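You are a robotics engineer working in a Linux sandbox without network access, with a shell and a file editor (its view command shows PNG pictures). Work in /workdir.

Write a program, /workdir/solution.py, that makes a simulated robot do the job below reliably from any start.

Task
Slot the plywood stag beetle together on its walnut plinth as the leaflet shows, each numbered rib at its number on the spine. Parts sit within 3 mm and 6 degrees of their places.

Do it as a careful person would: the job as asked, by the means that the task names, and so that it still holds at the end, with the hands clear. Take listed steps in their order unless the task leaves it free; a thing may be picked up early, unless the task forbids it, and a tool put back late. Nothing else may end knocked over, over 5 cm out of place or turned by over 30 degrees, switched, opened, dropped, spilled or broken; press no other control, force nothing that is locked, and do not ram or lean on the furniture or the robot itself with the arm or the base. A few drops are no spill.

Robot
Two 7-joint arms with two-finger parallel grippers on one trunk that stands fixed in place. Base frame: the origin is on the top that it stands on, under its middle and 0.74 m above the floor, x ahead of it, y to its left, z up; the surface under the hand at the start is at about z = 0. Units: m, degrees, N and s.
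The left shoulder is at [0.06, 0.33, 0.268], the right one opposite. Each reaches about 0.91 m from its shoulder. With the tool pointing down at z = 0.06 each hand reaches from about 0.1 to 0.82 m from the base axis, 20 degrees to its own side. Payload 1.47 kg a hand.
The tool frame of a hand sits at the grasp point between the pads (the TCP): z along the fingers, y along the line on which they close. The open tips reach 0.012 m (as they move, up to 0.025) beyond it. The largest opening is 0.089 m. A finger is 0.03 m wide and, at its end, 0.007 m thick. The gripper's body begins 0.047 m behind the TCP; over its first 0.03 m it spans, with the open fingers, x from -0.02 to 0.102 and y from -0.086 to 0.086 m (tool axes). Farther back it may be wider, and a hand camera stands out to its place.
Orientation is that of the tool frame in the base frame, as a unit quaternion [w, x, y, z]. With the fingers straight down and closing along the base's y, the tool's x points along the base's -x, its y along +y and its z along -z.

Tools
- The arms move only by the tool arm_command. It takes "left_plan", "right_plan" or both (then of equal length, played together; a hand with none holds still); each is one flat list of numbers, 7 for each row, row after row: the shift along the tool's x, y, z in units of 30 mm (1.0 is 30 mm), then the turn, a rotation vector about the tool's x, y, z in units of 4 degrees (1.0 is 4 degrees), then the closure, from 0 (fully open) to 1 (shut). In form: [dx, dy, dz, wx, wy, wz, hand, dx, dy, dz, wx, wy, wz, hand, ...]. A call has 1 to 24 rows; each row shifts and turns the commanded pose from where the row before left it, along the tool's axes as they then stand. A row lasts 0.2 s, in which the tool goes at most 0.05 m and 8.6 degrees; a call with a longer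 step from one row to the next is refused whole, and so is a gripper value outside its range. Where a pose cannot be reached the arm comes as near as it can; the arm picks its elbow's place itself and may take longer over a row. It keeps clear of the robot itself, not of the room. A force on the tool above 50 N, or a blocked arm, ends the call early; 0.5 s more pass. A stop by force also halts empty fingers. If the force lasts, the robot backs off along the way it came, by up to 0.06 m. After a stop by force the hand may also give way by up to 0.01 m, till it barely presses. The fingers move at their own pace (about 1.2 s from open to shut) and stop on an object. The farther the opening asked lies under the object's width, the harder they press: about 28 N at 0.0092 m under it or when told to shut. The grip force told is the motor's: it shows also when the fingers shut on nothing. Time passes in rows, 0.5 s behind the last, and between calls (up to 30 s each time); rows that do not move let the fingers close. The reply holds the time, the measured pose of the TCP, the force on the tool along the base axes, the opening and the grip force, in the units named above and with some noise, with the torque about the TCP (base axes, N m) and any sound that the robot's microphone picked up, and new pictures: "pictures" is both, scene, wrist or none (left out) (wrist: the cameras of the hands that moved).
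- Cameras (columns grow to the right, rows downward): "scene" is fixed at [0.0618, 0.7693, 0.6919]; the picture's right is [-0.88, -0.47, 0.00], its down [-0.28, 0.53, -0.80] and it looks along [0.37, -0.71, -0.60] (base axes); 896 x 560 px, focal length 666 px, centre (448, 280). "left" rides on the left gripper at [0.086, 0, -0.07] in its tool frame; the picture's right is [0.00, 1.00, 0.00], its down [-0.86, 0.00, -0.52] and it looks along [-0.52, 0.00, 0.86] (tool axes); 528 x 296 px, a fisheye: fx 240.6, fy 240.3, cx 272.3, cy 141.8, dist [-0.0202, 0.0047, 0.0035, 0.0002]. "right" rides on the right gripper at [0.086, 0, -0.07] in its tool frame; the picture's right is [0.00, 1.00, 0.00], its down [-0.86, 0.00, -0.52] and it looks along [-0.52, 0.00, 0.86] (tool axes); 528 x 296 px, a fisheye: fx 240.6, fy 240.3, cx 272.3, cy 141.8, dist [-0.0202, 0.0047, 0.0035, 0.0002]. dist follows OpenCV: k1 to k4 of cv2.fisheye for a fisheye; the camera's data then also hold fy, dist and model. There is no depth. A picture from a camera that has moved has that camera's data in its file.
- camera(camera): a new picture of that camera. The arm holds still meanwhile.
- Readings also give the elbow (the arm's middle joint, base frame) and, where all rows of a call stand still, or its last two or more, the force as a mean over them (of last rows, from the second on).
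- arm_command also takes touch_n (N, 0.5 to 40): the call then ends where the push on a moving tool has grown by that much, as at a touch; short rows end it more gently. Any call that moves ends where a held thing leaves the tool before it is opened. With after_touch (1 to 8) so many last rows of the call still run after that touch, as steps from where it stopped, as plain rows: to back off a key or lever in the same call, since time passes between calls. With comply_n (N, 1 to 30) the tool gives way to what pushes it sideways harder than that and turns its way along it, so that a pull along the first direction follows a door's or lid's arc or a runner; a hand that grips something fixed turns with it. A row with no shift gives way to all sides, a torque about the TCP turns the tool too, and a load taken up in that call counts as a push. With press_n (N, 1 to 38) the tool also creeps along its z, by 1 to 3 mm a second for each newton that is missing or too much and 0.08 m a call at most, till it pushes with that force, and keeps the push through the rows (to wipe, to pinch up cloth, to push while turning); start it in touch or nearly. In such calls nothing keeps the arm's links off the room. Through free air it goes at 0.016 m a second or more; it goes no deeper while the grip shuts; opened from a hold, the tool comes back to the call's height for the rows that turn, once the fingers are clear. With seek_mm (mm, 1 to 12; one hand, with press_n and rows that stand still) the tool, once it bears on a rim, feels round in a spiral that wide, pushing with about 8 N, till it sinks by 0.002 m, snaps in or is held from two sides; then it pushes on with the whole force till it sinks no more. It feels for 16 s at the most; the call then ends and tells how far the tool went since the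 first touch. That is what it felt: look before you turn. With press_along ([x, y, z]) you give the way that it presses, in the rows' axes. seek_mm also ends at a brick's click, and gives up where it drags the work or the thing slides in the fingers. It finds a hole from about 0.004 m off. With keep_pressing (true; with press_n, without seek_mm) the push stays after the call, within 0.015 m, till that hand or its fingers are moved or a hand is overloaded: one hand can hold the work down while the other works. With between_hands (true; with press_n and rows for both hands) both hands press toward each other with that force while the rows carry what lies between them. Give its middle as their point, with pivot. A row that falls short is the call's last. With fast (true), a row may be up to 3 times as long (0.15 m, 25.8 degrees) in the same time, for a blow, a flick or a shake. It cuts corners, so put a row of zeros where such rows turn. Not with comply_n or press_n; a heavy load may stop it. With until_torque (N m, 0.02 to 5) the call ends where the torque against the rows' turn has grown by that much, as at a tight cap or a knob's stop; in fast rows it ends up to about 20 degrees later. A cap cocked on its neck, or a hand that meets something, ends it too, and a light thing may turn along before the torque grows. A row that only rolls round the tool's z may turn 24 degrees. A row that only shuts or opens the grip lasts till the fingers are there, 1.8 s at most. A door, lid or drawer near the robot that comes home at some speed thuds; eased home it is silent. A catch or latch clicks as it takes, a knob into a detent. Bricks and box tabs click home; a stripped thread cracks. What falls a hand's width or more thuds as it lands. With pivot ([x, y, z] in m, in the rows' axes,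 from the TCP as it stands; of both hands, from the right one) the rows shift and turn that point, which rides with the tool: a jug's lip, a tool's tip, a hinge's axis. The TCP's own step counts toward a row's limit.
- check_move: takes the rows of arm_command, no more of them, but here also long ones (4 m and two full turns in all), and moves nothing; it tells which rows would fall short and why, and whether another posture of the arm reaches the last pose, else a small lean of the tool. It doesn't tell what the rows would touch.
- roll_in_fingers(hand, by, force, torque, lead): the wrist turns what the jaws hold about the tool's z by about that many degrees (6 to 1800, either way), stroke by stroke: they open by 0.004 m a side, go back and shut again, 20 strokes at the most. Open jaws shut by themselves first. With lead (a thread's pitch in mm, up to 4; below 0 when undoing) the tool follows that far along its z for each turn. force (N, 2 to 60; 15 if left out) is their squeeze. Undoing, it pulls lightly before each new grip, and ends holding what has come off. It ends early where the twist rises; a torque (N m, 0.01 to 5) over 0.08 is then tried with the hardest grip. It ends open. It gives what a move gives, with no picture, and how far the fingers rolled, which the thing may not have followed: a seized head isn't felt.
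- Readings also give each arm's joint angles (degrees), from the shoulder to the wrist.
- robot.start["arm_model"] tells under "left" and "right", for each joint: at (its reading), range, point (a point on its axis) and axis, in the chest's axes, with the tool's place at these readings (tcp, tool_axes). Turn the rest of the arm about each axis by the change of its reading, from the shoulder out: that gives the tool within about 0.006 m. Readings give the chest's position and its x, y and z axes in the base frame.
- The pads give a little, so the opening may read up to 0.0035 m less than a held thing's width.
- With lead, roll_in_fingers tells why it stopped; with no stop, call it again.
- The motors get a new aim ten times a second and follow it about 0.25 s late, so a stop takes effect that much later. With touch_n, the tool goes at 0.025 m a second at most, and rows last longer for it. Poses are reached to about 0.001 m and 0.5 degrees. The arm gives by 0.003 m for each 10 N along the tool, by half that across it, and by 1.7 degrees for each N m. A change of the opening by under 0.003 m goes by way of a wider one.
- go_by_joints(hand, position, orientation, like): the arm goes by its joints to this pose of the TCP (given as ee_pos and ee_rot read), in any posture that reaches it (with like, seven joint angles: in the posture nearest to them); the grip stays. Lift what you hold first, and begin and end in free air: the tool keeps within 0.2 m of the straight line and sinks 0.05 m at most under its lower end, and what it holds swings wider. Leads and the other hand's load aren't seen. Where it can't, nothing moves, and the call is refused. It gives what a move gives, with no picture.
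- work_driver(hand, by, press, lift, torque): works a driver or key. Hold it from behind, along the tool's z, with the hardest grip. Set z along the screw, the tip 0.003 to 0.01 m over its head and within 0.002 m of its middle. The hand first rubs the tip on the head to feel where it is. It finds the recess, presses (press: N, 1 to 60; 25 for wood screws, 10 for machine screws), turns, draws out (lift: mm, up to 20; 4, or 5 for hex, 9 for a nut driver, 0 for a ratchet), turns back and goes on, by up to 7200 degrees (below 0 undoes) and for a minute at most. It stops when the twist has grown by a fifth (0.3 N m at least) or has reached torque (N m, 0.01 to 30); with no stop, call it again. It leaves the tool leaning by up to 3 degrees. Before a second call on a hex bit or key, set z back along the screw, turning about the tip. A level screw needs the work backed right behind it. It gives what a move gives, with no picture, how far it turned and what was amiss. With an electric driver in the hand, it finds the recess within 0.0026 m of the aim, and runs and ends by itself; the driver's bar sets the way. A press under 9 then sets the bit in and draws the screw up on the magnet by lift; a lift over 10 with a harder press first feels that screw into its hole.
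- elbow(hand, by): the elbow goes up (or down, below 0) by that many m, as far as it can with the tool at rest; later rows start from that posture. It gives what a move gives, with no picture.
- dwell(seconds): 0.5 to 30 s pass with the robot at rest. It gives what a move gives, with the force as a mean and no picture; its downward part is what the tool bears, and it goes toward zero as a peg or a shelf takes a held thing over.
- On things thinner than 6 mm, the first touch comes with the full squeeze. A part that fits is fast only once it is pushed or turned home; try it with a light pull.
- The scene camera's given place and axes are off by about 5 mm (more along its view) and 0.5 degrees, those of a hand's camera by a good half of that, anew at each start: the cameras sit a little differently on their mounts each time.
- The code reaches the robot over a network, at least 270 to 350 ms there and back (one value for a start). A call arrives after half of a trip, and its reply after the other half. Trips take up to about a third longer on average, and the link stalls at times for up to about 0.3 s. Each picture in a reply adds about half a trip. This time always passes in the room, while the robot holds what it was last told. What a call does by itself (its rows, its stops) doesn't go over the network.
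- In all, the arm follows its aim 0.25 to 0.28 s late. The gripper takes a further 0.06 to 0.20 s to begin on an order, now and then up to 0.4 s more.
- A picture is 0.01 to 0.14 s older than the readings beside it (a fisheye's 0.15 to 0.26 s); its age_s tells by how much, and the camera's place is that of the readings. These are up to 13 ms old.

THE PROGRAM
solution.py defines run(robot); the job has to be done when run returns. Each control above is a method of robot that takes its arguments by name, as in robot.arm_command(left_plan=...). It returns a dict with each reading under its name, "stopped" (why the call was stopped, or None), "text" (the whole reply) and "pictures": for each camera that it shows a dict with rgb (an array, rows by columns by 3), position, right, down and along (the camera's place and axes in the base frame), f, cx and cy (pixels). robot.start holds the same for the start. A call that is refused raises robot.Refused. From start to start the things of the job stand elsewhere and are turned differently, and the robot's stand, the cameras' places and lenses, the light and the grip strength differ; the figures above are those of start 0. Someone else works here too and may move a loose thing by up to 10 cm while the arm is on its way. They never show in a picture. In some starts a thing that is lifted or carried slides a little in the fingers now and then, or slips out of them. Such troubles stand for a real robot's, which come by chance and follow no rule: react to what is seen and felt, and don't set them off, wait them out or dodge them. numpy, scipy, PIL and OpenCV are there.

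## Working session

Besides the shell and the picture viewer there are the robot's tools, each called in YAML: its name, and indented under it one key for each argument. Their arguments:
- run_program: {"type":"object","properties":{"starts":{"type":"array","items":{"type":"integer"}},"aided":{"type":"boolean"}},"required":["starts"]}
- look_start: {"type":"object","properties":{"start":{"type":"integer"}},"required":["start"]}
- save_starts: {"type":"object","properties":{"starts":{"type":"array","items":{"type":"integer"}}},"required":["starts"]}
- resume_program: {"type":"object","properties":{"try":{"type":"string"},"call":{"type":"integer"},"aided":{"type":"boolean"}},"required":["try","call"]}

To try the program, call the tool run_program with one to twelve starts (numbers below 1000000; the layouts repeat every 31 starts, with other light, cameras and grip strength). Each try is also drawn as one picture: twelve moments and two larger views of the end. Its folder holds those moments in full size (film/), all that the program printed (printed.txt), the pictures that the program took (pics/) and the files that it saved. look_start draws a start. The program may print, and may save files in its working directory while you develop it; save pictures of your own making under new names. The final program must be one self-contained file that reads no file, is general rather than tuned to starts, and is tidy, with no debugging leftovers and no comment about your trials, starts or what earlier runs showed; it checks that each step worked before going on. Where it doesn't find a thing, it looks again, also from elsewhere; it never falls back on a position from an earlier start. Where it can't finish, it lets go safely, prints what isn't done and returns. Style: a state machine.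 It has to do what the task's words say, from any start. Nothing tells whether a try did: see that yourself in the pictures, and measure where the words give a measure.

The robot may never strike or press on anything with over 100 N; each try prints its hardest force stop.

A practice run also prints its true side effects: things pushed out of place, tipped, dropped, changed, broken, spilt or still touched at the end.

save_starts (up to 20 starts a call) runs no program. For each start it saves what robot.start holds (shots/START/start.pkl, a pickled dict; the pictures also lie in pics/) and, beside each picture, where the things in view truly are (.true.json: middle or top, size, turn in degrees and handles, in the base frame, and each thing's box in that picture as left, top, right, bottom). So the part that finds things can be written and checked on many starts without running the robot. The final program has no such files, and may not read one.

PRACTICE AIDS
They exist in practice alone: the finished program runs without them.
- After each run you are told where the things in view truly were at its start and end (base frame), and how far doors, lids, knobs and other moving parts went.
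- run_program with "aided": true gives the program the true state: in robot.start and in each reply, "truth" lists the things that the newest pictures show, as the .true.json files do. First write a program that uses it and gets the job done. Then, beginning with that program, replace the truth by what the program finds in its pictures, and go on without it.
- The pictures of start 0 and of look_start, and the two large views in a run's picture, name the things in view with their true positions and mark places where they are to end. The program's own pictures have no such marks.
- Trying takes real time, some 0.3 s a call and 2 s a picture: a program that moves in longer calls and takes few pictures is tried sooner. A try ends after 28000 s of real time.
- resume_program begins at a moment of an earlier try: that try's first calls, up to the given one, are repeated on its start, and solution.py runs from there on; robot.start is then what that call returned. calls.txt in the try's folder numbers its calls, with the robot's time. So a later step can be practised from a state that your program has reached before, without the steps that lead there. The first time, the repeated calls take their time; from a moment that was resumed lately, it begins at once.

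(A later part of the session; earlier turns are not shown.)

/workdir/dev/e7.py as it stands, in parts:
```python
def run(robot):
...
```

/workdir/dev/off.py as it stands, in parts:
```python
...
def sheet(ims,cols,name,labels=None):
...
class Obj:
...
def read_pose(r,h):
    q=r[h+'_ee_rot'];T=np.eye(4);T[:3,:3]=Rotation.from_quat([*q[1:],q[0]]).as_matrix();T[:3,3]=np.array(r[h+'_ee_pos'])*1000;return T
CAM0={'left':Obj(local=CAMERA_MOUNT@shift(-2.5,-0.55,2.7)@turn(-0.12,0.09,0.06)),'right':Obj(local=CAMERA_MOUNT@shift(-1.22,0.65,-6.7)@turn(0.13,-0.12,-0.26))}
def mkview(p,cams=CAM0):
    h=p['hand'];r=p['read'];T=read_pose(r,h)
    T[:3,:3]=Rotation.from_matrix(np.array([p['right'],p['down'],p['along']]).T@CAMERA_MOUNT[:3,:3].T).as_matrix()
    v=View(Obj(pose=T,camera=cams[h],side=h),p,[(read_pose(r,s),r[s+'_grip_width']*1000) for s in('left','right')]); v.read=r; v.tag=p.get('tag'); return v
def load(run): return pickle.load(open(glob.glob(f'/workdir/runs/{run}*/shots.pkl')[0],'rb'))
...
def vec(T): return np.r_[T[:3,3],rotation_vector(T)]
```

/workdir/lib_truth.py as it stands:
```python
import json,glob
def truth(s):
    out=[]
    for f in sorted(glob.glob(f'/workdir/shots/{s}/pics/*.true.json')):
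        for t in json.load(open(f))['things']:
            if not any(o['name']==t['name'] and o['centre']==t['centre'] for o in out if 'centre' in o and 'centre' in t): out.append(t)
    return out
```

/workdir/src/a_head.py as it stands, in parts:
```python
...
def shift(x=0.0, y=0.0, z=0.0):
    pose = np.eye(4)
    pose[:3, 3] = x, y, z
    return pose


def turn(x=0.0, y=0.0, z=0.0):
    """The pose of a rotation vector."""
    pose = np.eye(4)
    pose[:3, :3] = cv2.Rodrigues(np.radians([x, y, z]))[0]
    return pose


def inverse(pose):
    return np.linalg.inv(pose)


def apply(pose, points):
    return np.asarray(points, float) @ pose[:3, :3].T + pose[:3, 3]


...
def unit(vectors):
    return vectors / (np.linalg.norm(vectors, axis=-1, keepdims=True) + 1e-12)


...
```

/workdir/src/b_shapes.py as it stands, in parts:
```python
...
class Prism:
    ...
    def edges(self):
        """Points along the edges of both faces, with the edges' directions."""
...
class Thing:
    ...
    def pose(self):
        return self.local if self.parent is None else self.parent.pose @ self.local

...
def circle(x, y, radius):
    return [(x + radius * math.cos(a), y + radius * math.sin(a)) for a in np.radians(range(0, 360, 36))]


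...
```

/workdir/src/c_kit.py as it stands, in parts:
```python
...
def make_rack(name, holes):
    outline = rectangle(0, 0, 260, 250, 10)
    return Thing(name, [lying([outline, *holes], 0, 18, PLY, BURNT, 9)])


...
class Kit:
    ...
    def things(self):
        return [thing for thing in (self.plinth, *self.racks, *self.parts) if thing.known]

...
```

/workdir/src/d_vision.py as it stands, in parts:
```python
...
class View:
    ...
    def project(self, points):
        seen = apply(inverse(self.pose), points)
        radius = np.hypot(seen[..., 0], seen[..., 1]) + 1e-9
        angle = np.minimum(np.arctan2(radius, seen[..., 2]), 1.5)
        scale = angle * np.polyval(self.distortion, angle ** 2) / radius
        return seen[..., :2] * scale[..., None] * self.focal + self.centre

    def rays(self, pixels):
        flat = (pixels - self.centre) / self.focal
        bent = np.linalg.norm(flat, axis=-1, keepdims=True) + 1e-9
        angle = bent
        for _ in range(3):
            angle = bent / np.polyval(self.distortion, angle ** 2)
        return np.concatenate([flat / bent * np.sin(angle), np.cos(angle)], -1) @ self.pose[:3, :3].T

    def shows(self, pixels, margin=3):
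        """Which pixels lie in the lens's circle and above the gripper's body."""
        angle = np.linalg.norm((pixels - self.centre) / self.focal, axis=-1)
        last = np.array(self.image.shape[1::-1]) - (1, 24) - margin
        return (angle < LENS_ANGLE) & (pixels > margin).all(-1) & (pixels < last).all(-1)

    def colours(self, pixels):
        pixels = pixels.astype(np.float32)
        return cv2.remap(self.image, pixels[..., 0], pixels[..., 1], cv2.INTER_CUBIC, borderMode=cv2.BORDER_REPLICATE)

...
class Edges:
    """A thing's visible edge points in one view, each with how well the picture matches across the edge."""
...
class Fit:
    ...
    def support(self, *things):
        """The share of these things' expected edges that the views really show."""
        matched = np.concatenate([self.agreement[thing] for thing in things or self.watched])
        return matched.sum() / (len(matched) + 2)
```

View /workdir/pics/a.png

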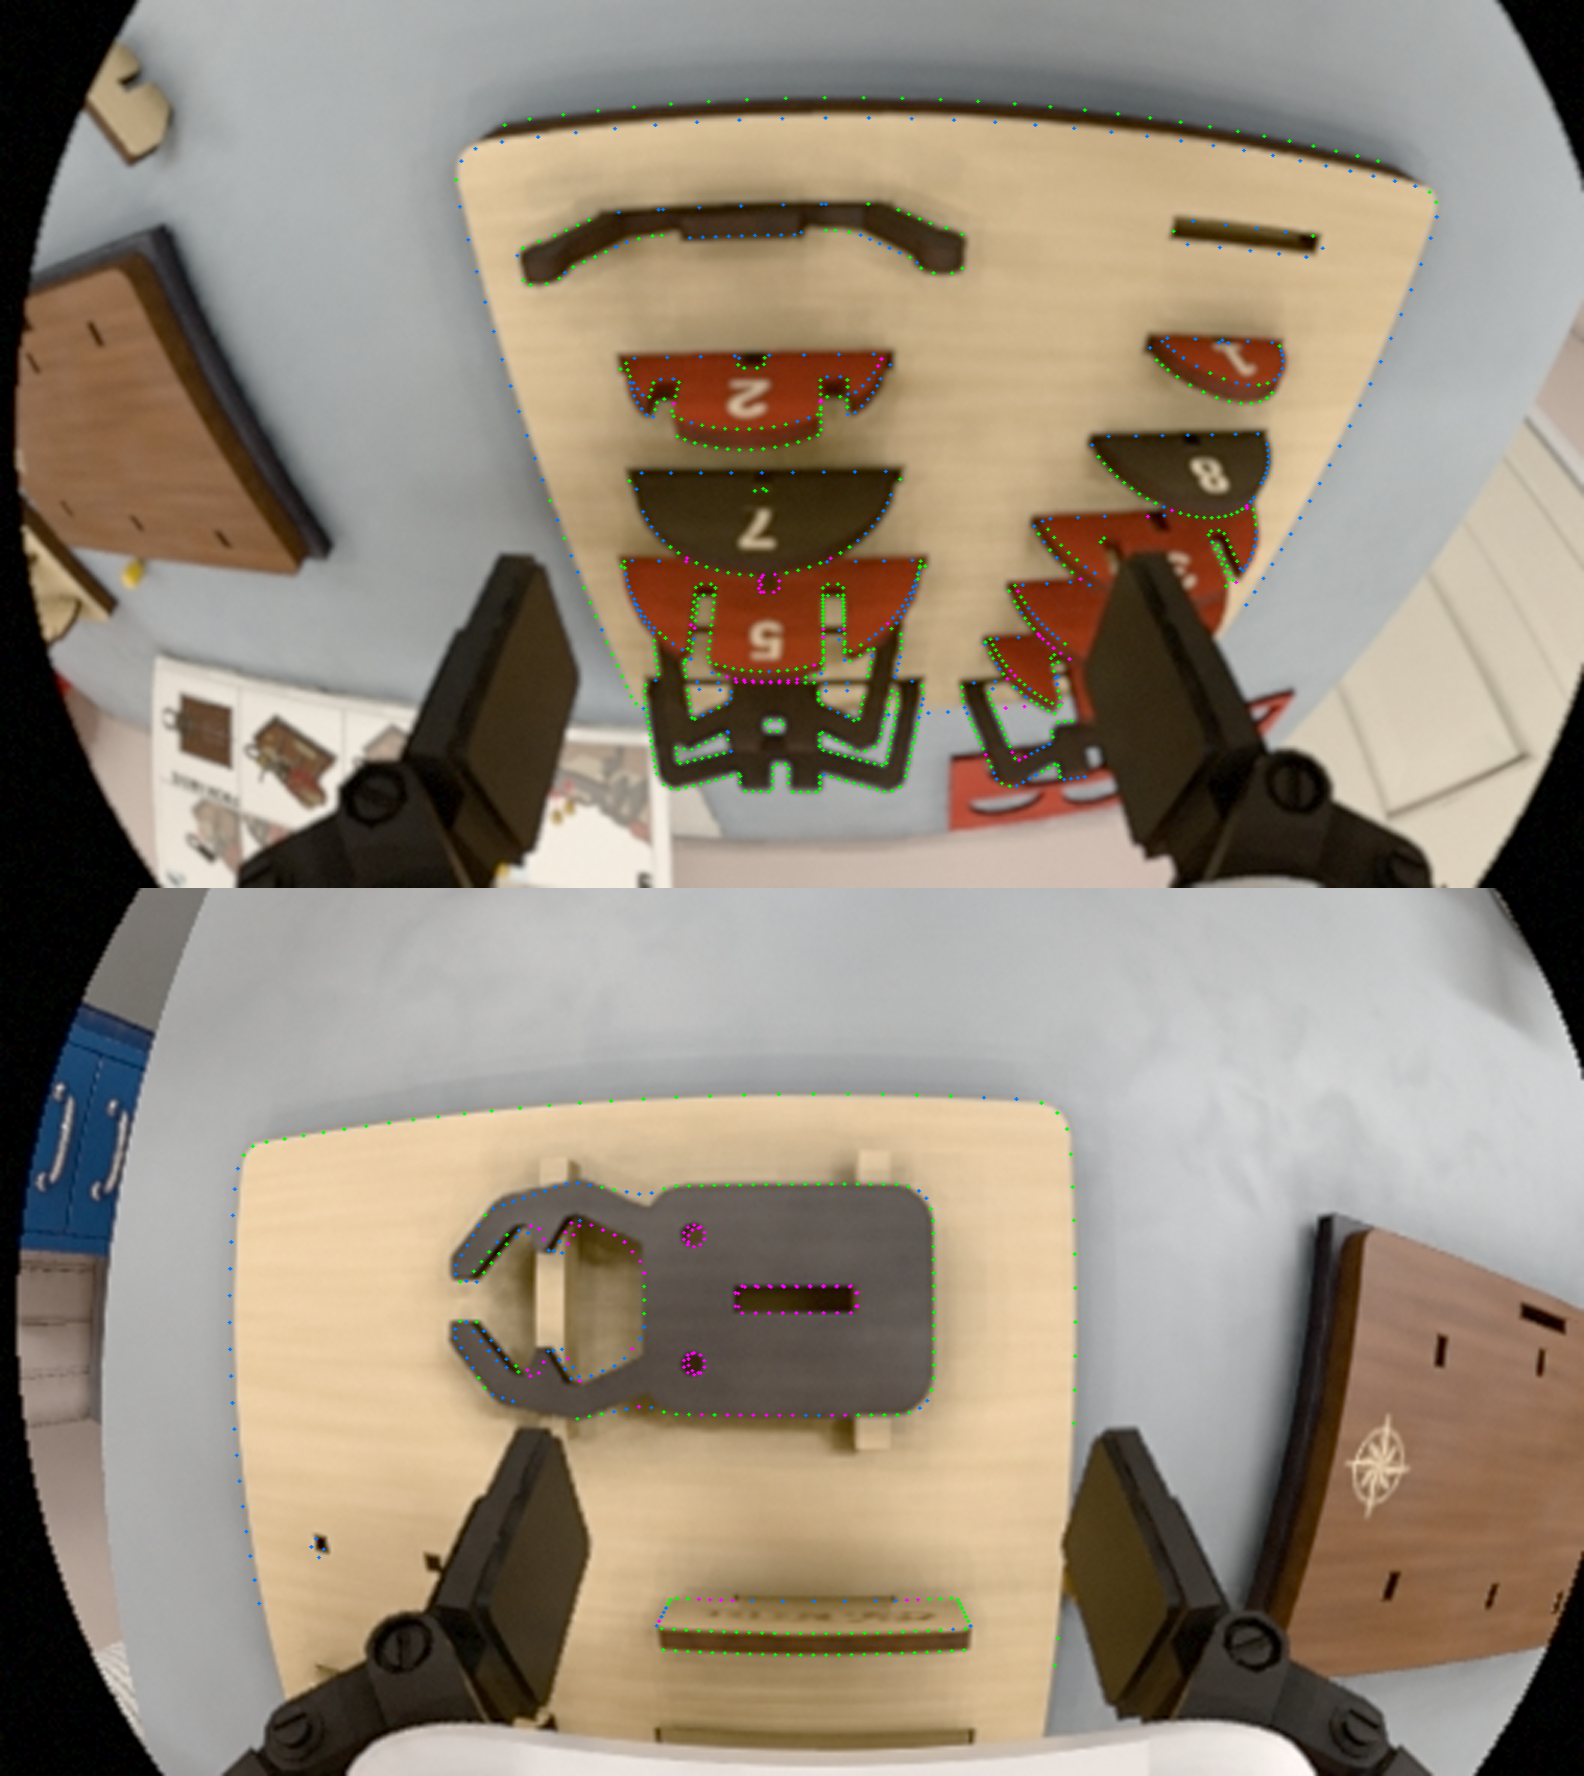

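```bash
cd /workdir/dev && cat > t2.py <<'E'
from off import *
kit=Kit(); d={p['tag']:mkview(p) for p in load('007')}
kit.racks[0].local=shift(366,294.8,0)@turn(z=-92.65); kit.racks[1].local=shift(366,-392.8,0)@turn(z=-81.1); kit.plinth.local=shift(310,-72)@turn(z=-91)
for r,tags in((kit.racks[0],['L top','L obl','feeler','arch']),(kit.racks[1],['R top','head','R top2','spine a','spine b','R obl','head side','eye'])):
    V=[d[t] for t in tags]
    f=Fit(V,kit.things(),[r],{r:(4,4,4,0,0,2)}).run((4,2,2)); print(r.name,vec(r.pose),f.support())
    r.local[2,3]=0
    for p in kit.on(r):
        s=p.local.copy(); f=Fit(V,kit.things(),[p],{p:(2,2,2,0,0,1)}).run((4,2,2)); print('  ',p.name,s[:3,3],vec(inverse(s)@p.local),round(f.support(),2))
V=[mkview(p) for p in load('006')]
f=Fit(V,kit.things(),[kit.plinth],{kit.plinth:(2,2,2,0,0,1),CAM0['left']:(3,3,5,.3,.3,.3),CAM0['right']:(3,3,5,.3,.3,.3)}).run((3,2,2)); print(vec(kit.plinth.pose),f.support())
for h in CAM0: print(vec(inverse(CAMERA_MOUNT)@CAM0[h].local))
E
python t2.py
cat > t3.py <<'E'
from off import *
kit=Kit(); d={p['tag']:mkview(p) for p in load('009')}; log=pickle.load(open('../runs/009_start0/log.pkl','rb'))
kit.racks[0].local=shift(366,294.8,0)@turn(z=-92.65); kit.racks[1].local=shift(366,-392.8,0)@turn(z=-81.1); kit.plinth.local=shift(310,-72)@turn(z=-91)
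N={'wide':0,'medium':1,'narrow':2,'spine':3,**{'rib%d'%k:3+k for k in range(1,9)},'rail':13,'rail2':14,'plate':18,'feeler':19}
def face(v,p,res=0.22,pad=6):
    pr=p.prisms[0];F=p.pose@pr.frame;w=np.sign(apply(inverse(F),v.pose[:3,3])[2])*pr.half
    xs=np.arange(pr.low[0]-pad,pr.high[0]+pad,res);ys=np.arange(pr.high[1]+pad,pr.low[1]-pad,-res)
    P=np.stack([*np.meshgrid(xs,ys),np.full((len(ys),len(xs)),w)],-1);im=(255*(v.colours(v.project(apply(F,P))).clip(0,255)/255)**0.7).astype(np.uint8)
    for l in pr.loops: cv2.polylines(im,[np.round(np.c_[l[:,0]-xs[0],ys[0]-l[:,1]]/res*16).astype(np.int32)],True,(0,255,255),1,cv2.LINE_AA,4)
    return im
if __name__=='__main__':
  ims=[]
  for n,k in N.items():
    p=kit.parts[k];h='left' if p.parent is kit.racks[0] else 'right';v=d[n+' a0'];par,seat=p.parent,p.local
    G=np.eye(4);G[:3,3]=log[n][0]*1000;G[:3,:3]=log[n][1]
    hold=inverse(G)@p.pose; hold=shift(hold[0,3],0,hold[2,3])@np.round(shift(*-hold[:3,3])@hold)
    p.parent=Obj(pose=read_pose(v.read,h));p.local=hold
    t=time.time();f=Fit([v],kit.things(),[p],{p:(4,0,4,0,5,0)}).run((14,2,2)); print(n,vec(inverse(hold)@p.local),round(f.support(),2),round(time.time()-t,2))
    if n not in('spine','rail2','rib6','rib3'): ims.append(face(v,p))
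    p.parent,p.local=par,seat
  sheet(ims,3,'a')
E
python t3.py
```

```text
rack of the ribs [365.79 294.76  -1.88  -0.    -0.   -92.6 ] 0.8682983682983683
   wide leg arch [63. 98.  6.] [ 0.04  0.25 -0.72  0.    0.   -0.1 ] 0.96
   medium leg arch [-63. 102.   6.] [-0.29  0.21 -0.34  0.    0.    0.05] 0.91
   narrow leg arch [63. 58.  6.] [-0.04  0.05 -0.68  0.    0.   -0.04] 0.93
   rib 1 [-63. -68.   6.] [-0.19  0.24  0.09  0.    0.    0.06] 0.72
   rib 2 [ 63. -62.   6.] [0.25 0.26 0.11 0.   0.   0.1 ] 0.72
   rib 3 [-63.   0.   6.] [-0.32  0.3   1.06  0.    0.    0.34] 0.71
   rib 4 [-63.  68.   6.] [ 0.25 -0.27  1.33  0.    0.    0.38] 0.86
   rib 5 [63. 18.  6.] [ 0.05  0.01  1.15  0.    0.   -0.14] 0.82
   rib 6 [-63.  34.   6.] [ 0.15 -0.14  2.07  0.    0.   -0.01] 0.78
   rib 7 [ 63. -22.   6.] [-0.8   0.18 -0.23  0.    0.   -0.17] 0.81
   rib 8 [-63. -34.   6.] [-0.49  0.32  0.41  0.    0.    0.03] 0.79
   feeler [  63. -102.    6.] [-0.12 -0.09 -0.52  0.    0.   -0.06] 0.89
rack of the spine [ 364.92 -392.6    -2.14    0.      0.    -81.11] 0.7911065149948294
   spine [  1.5 100.    6. ] [ 0.46  0.94  0.19  0.    0.   -0.18] 0.86
   left wing rail [-62.  55.   6.] [-2.18  1.24  0.09  0.    0.    0.48] 0.76
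   right wing rail [62. 55.  6.] [-1.46  1.11  0.18  0.    0.    0.06] 0.8
   head [-58.3 -72.   24. ] [ 0.86  0.89  2.23  0.    0.   -0.09] 0.55
   title plate [-62.  10.   6.] [-0.31  0.93 -0.07  0.    0.   -0.15] 0.82
[309.81 -71.97  -0.08  -0.    -0.   -91.05] 0.9346922620225608
[-2.71 -0.51  2.71 -0.11  0.15  0.03]
[-1.38  0.68 -6.59  0.15 -0.08 -0.28]
wide [-0.02  0.    0.35  0.    0.03  0.  ] 0.91 0.15
medium [ 0.88  0.    0.14  0.   -0.29  0.  ] 0.85 0.14
narrow [-1.05  0.    0.5   0.   -0.38  0.  ] 0.87 0.13
spine [ 0.08  0.   -0.06  0.   -0.18  0.  ] 0.96 0.3
rib1 [-1.17  0.    0.53  0.   -0.11  0.  ] 0.9 0.05
rib2 [-0.49  0.    0.9   0.   -0.17  0.  ] 0.77 0.08
rib3 [ 0.73  0.    0.83  0.   -0.07  0.  ] 0.85 0.1
rib4 [ 1.9   0.    0.24  0.   -0.03  0.  ] 0.84 0.13
rib5 [ 1.9   0.    0.12  0.   -0.09  0.  ] 0.83 0.14
rib6 [ 3.45  0.    0.31  0.   -0.1   0.  ] 0.76 0.08
rib7 [ 0.34  0.    0.47  0.   -0.01  0.  ] 0.82 0.07
rib8 [ 4.21  0.    0.51  0.   -0.02  0.  ] 0.91 0.07
rail [-0.4   0.   -0.13  0.   -0.55  0.  ] 0.69 0.08
rail2 [ 0.16  0.    0.1   0.   -0.75  0.  ] 0.67 0.08
plate [-0.2   0.   -0.33  0.   -0.14  0.  ] 0.96 0.07
feeler [ 5.29  0.   -0.05  0.    0.61  0.  ] 0.74 0.09
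```

View /workdir/pics/a.png

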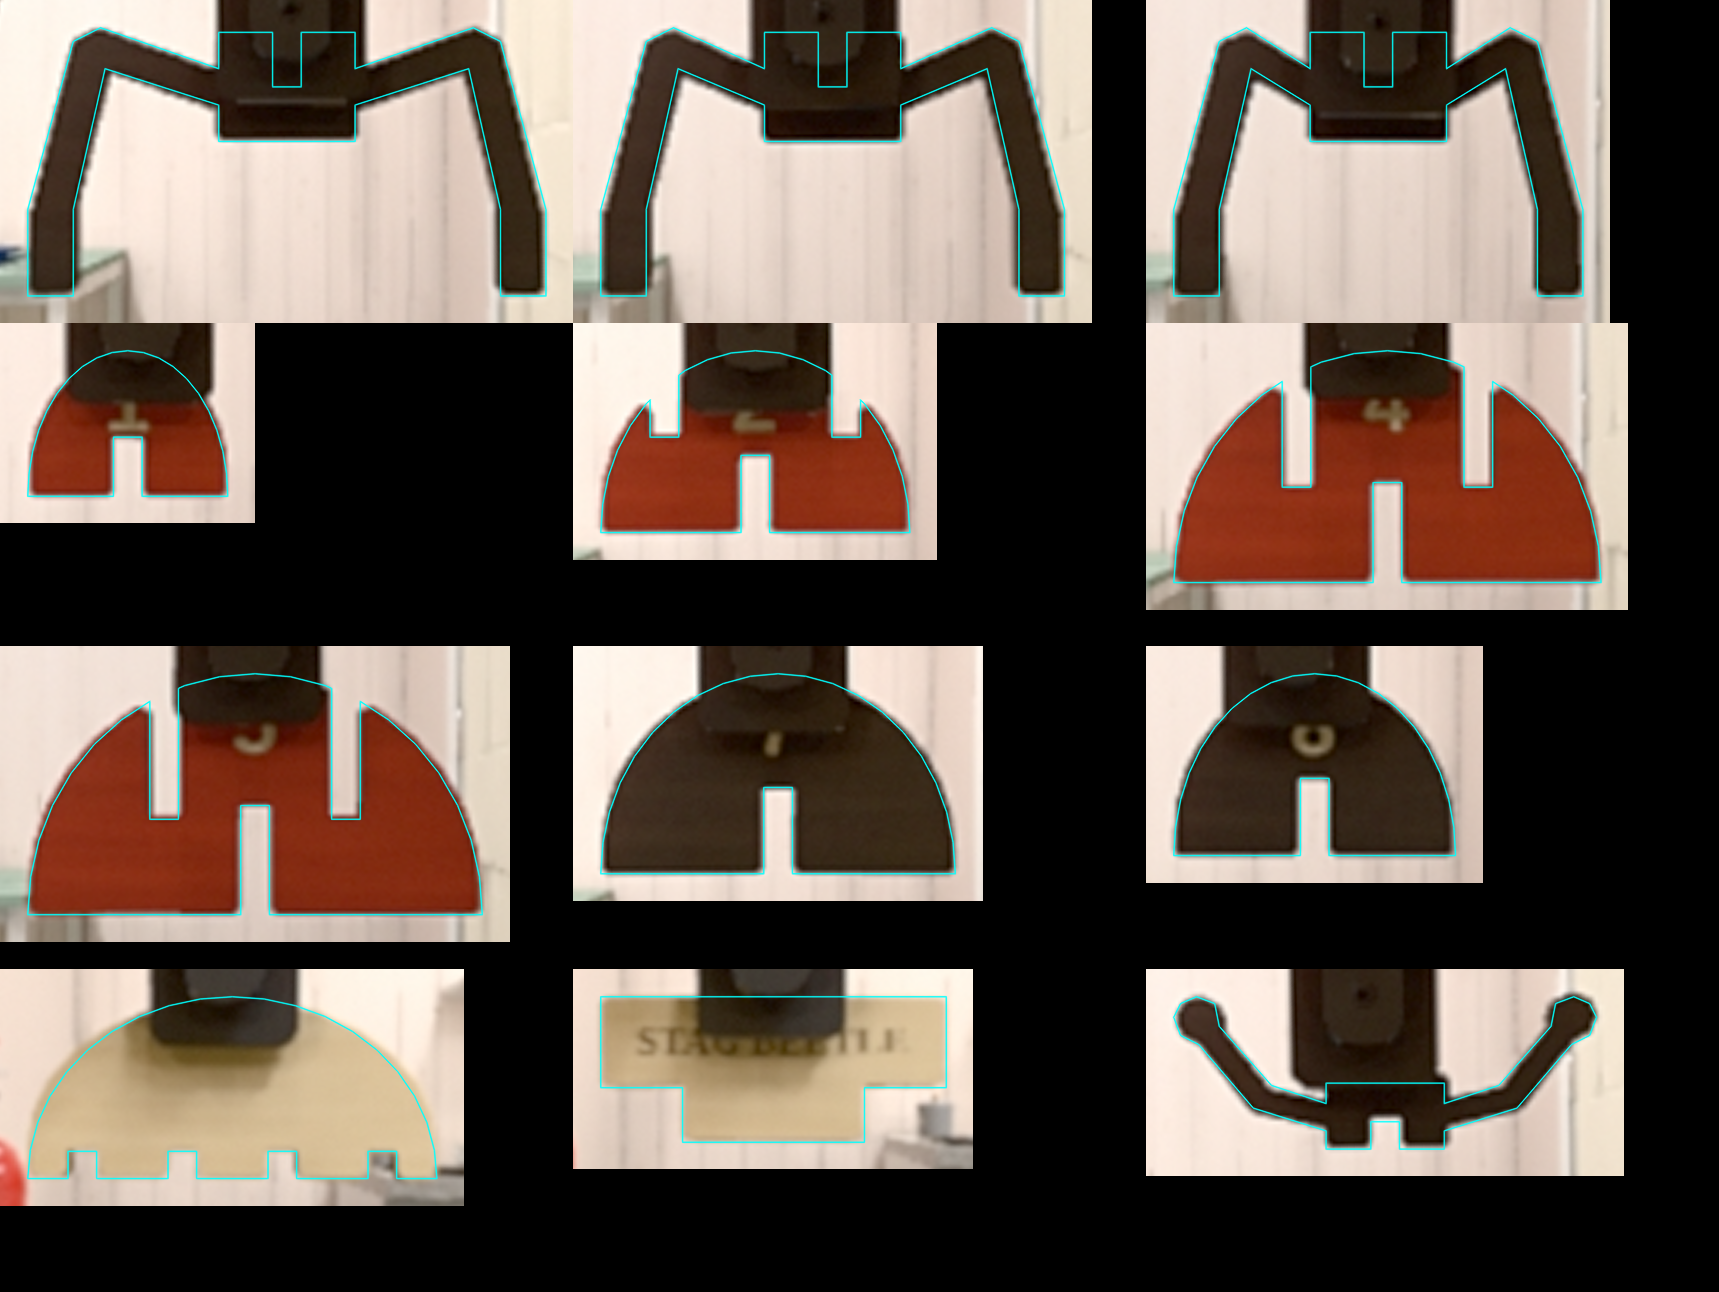

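```bash
cd /workdir && python - <<'E'
import re
s=open('src/c_kit.py').read()
s=s.replace("0, 18, PLY, BURNT, 9","0, 16, PLY, BURNT, 9")
open('src/c_kit.py','w').write(s)
E
cd dev && python t2.py | head -19 && cat > t4.py <<'E'
from t3 import *
import lib_truth
print([(t['name'][:6],t['size']) for t in lib_truth.truth(0)])
def edge_pts(v,p):
    """measured outline points (prism plane, mm)"""
    e=Edges(v,p,kit.things(),3); k=e.scores.argmax(1); ok=(e.scores.max(1)>0.6)&(k>0)&(k<12); r=np.arange(len(k)); k=np.clip(k,1,11)
    a,b,c=e.scores[r,k-1],e.scores[r,k],e.scores[r,k+1]; off=(k-6+0.5*(c-a)/np.maximum(2*b-a-c,1e-6))*0.5
    F=inverse(p.pose@p.prisms[0].frame);o=apply(F,v.pose[:3,3]);dd=v.rays(e.pixels+e.normals*off[:,None])@F[:3,:3].T
    w=apply(inverse(p.prisms[0].frame),e.points)
    return (o+dd*((w[:,2]-o[2])/dd[:,2])[:,None])[ok,:2]
def plot(p,pts,res=0.1,half=0):
    pr=p.prisms[0];lo=pr.low[:2]-3;hi=pr.high[:2]+3; lo[half]=-3; pts=pts.copy();pts[:,half]=abs(pts[:,half])
    im=np.full((int((hi[1]-lo[1])/res),int((hi[0]-lo[0])/res),3),255,np.uint8)
    f=lambda l:np.round(np.c_[l[:,0]-lo[0],hi[1]-l[:,1]]/res).astype(np.int32)
    for g in range(-130,130,5):
        c=(190,)*3 if g%10==0 else (230,)*3; a=f(np.array([[g,g]]))[0]
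        cv2.line(im,(a[0],0),(a[0],3000),c);cv2.line(im,(0,a[1]),(3000,a[1]),c)
        if g%10==0: cv2.putText(im,str(g),(a[0],10),0,.4,(0,0,255));cv2.putText(im,str(g),(0,a[1]),0,.4,(0,0,255))
    for l in pr.loops: cv2.polylines(im,[f(l)],True,(0,180,0))
    for a in f(pts): cv2.circle(im,tuple(map(int,a)),2,(255,0,0),-1)
    return im
ims=[]
for n in ('wide','narrow','rib1','rib5','rib7','rail2','feeler'):
    p=kit.parts[N[n]];h='left' if p.parent is kit.racks[0] else 'right';v=d[n+' a0'];par,seat=p.parent,p.local
    p.prisms[0].spacing=1;p.points,p.tangents=p.prisms[0].edges()
    G=np.eye(4);G[:3,3]=log[n][0]*1000;G[:3,:3]=log[n][1]
    hold=inverse(G)@p.pose; hold=shift(hold[0,3],0,hold[2,3])@np.round(shift(*-hold[:3,3])@hold)
    p.parent=Obj(pose=read_pose(v.read,h));p.local=hold
    Fit([v],kit.things(),[p],{p:(4,0,4,0,5,0)}).run((14,2,2)); ims.append(plot(p,edge_pts(v,p)))
    p.parent,p.local=par,seat
sheet(ims,3,'a')
d7={p['tag']:mkview(p) for p in load('007')}
p=kit.head;V=[d7[t] for t in('head','R top','R top2','head side')];Fit(V,kit.things(),[p],{p:(2,2,0,0,0,1)}).run()
im=face(d7['head'],p,0.1)
for g in range(-30,100,10): cv2.putText(im,'|%d'%g,(int((g+38)*10)-2,12),0,.5,(0,0,255))
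for g in range(-30,40,10): cv2.putText(im,'_%d'%g,(0,int((35-g)*10)),0,.5,(0,0,255))
n=kit.neck;n.local=shift(189,55)@turn(z=28);V=[mkview(p) for p in load('006')]+list(d7.values())
f=Fit(V,kit.things(),[n],{n:(1,1,0,0,0,1)}).run((3,2));print(vec(n.pose),f.support())
sc=lambda v: v.shows(v.project(n.centre),25)*abs(unit(apply(inverse(n.pose),v.pose[:3,3]))[1])/np.linalg.norm(v.pose[:3,3]-n.centre)
V.sort(key=sc,reverse=True)
sheet([im,np.hstack([face(v,n,0.14) for v in V[:3]])],1,'b')
E
python t4.py
```

```text
rack of the ribs [365.67 294.77   0.1   -0.    -0.   -92.62] 0.8735224586288416
   wide leg arch [63. 98.  6.] [ 0.02  0.48 -0.77  0.    0.   -0.08] 0.95
   medium leg arch [-63. 102.   6.] [-0.32  0.37 -0.37  0.    0.    0.1 ] 0.91
   narrow leg arch [63. 58.  6.] [-0.04  0.3  -0.73  0.    0.   -0.03] 0.92
   rib 1 [-63. -68.   6.] [-0.45  0.32  0.36  0.    0.   -0.05] 0.77
   rib 2 [ 63. -62.   6.] [0.28 0.38 0.18 0.   0.   0.11] 0.68
   rib 3 [-63.   0.   6.] [-0.27  0.4   1.11  0.    0.    0.32] 0.7
   rib 4 [-63.  68.   6.] [ 0.28 -0.17  1.33  0.    0.    0.44] 0.85
   rib 5 [63. 18.  6.] [ 0.07  0.19  1.29  0.    0.   -0.19] 0.85
   rib 6 [-63.  34.   6.] [0.18 0.07 1.83 0.   0.   0.16] 0.77
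   rib 7 [ 63. -22.   6.] [-0.69  0.42 -0.09  0.    0.   -0.14] 0.86
   rib 8 [-63. -34.   6.] [-0.58  0.42  0.31  0.    0.    0.03] 0.8
   feeler [  63. -102.    6.] [-0.11  0.03 -0.51  0.    0.   -0.01] 0.9
rack of the spine [ 364.87 -392.59   -0.07    0.      0.    -81.09] 0.8558091286307054
   spine [  1.5 100.    6. ] [ 0.53  0.99  0.19  0.    0.   -0.21] 0.87
   left wing rail [-62.  55.   6.] [-2.06  1.27  0.19  0.    0.    0.56] 0.77
   right wing rail [62. 55.  6.] [-1.32  1.14  0.17  0.    0.    0.05] 0.78
   head [-58.3 -72.   24. ] [ 0.85  0.96  2.21  0.    0.   -0.1 ] 0.55
   title plate [-62.  10.   6.] [-0.29  1.01 -0.07  0.    0.   -0.18] 0.82
[('walnut', [0.228, 0.154, 0.024]), ('wide l', [0.114, 0.006, 0.059]), ('medium', [0.102, 0.006, 0.059]), ('narrow', [0.09, 0.006, 0.059]), ('shell ', [0.044, 0.006, 0.032]), ('shell ', [0.068, 0.006, 0.04]), ('shell ', [0.084, 0.006, 0.047]), ('shell ', [0.094, 0.006, 0.051]), ('shell ', [0.1, 0.006, 0.053]), ('shell ', [0.088, 0.006, 0.051]), ('chest ', [0.078, 0.006, 0.044]), ('chest ', [0.062, 0.006, 0.04]), ('neck p', [0.048, 0.006, 0.024]), ('feeler', [0.093, 0.006, 0.034]), ('spine ', [0.253, 0.006, 0.073]), ('wing r', [0.09, 0.006, 0.04])]
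[188.65  55.15   0.     0.     0.    28.19] 0.7928153717627402
```

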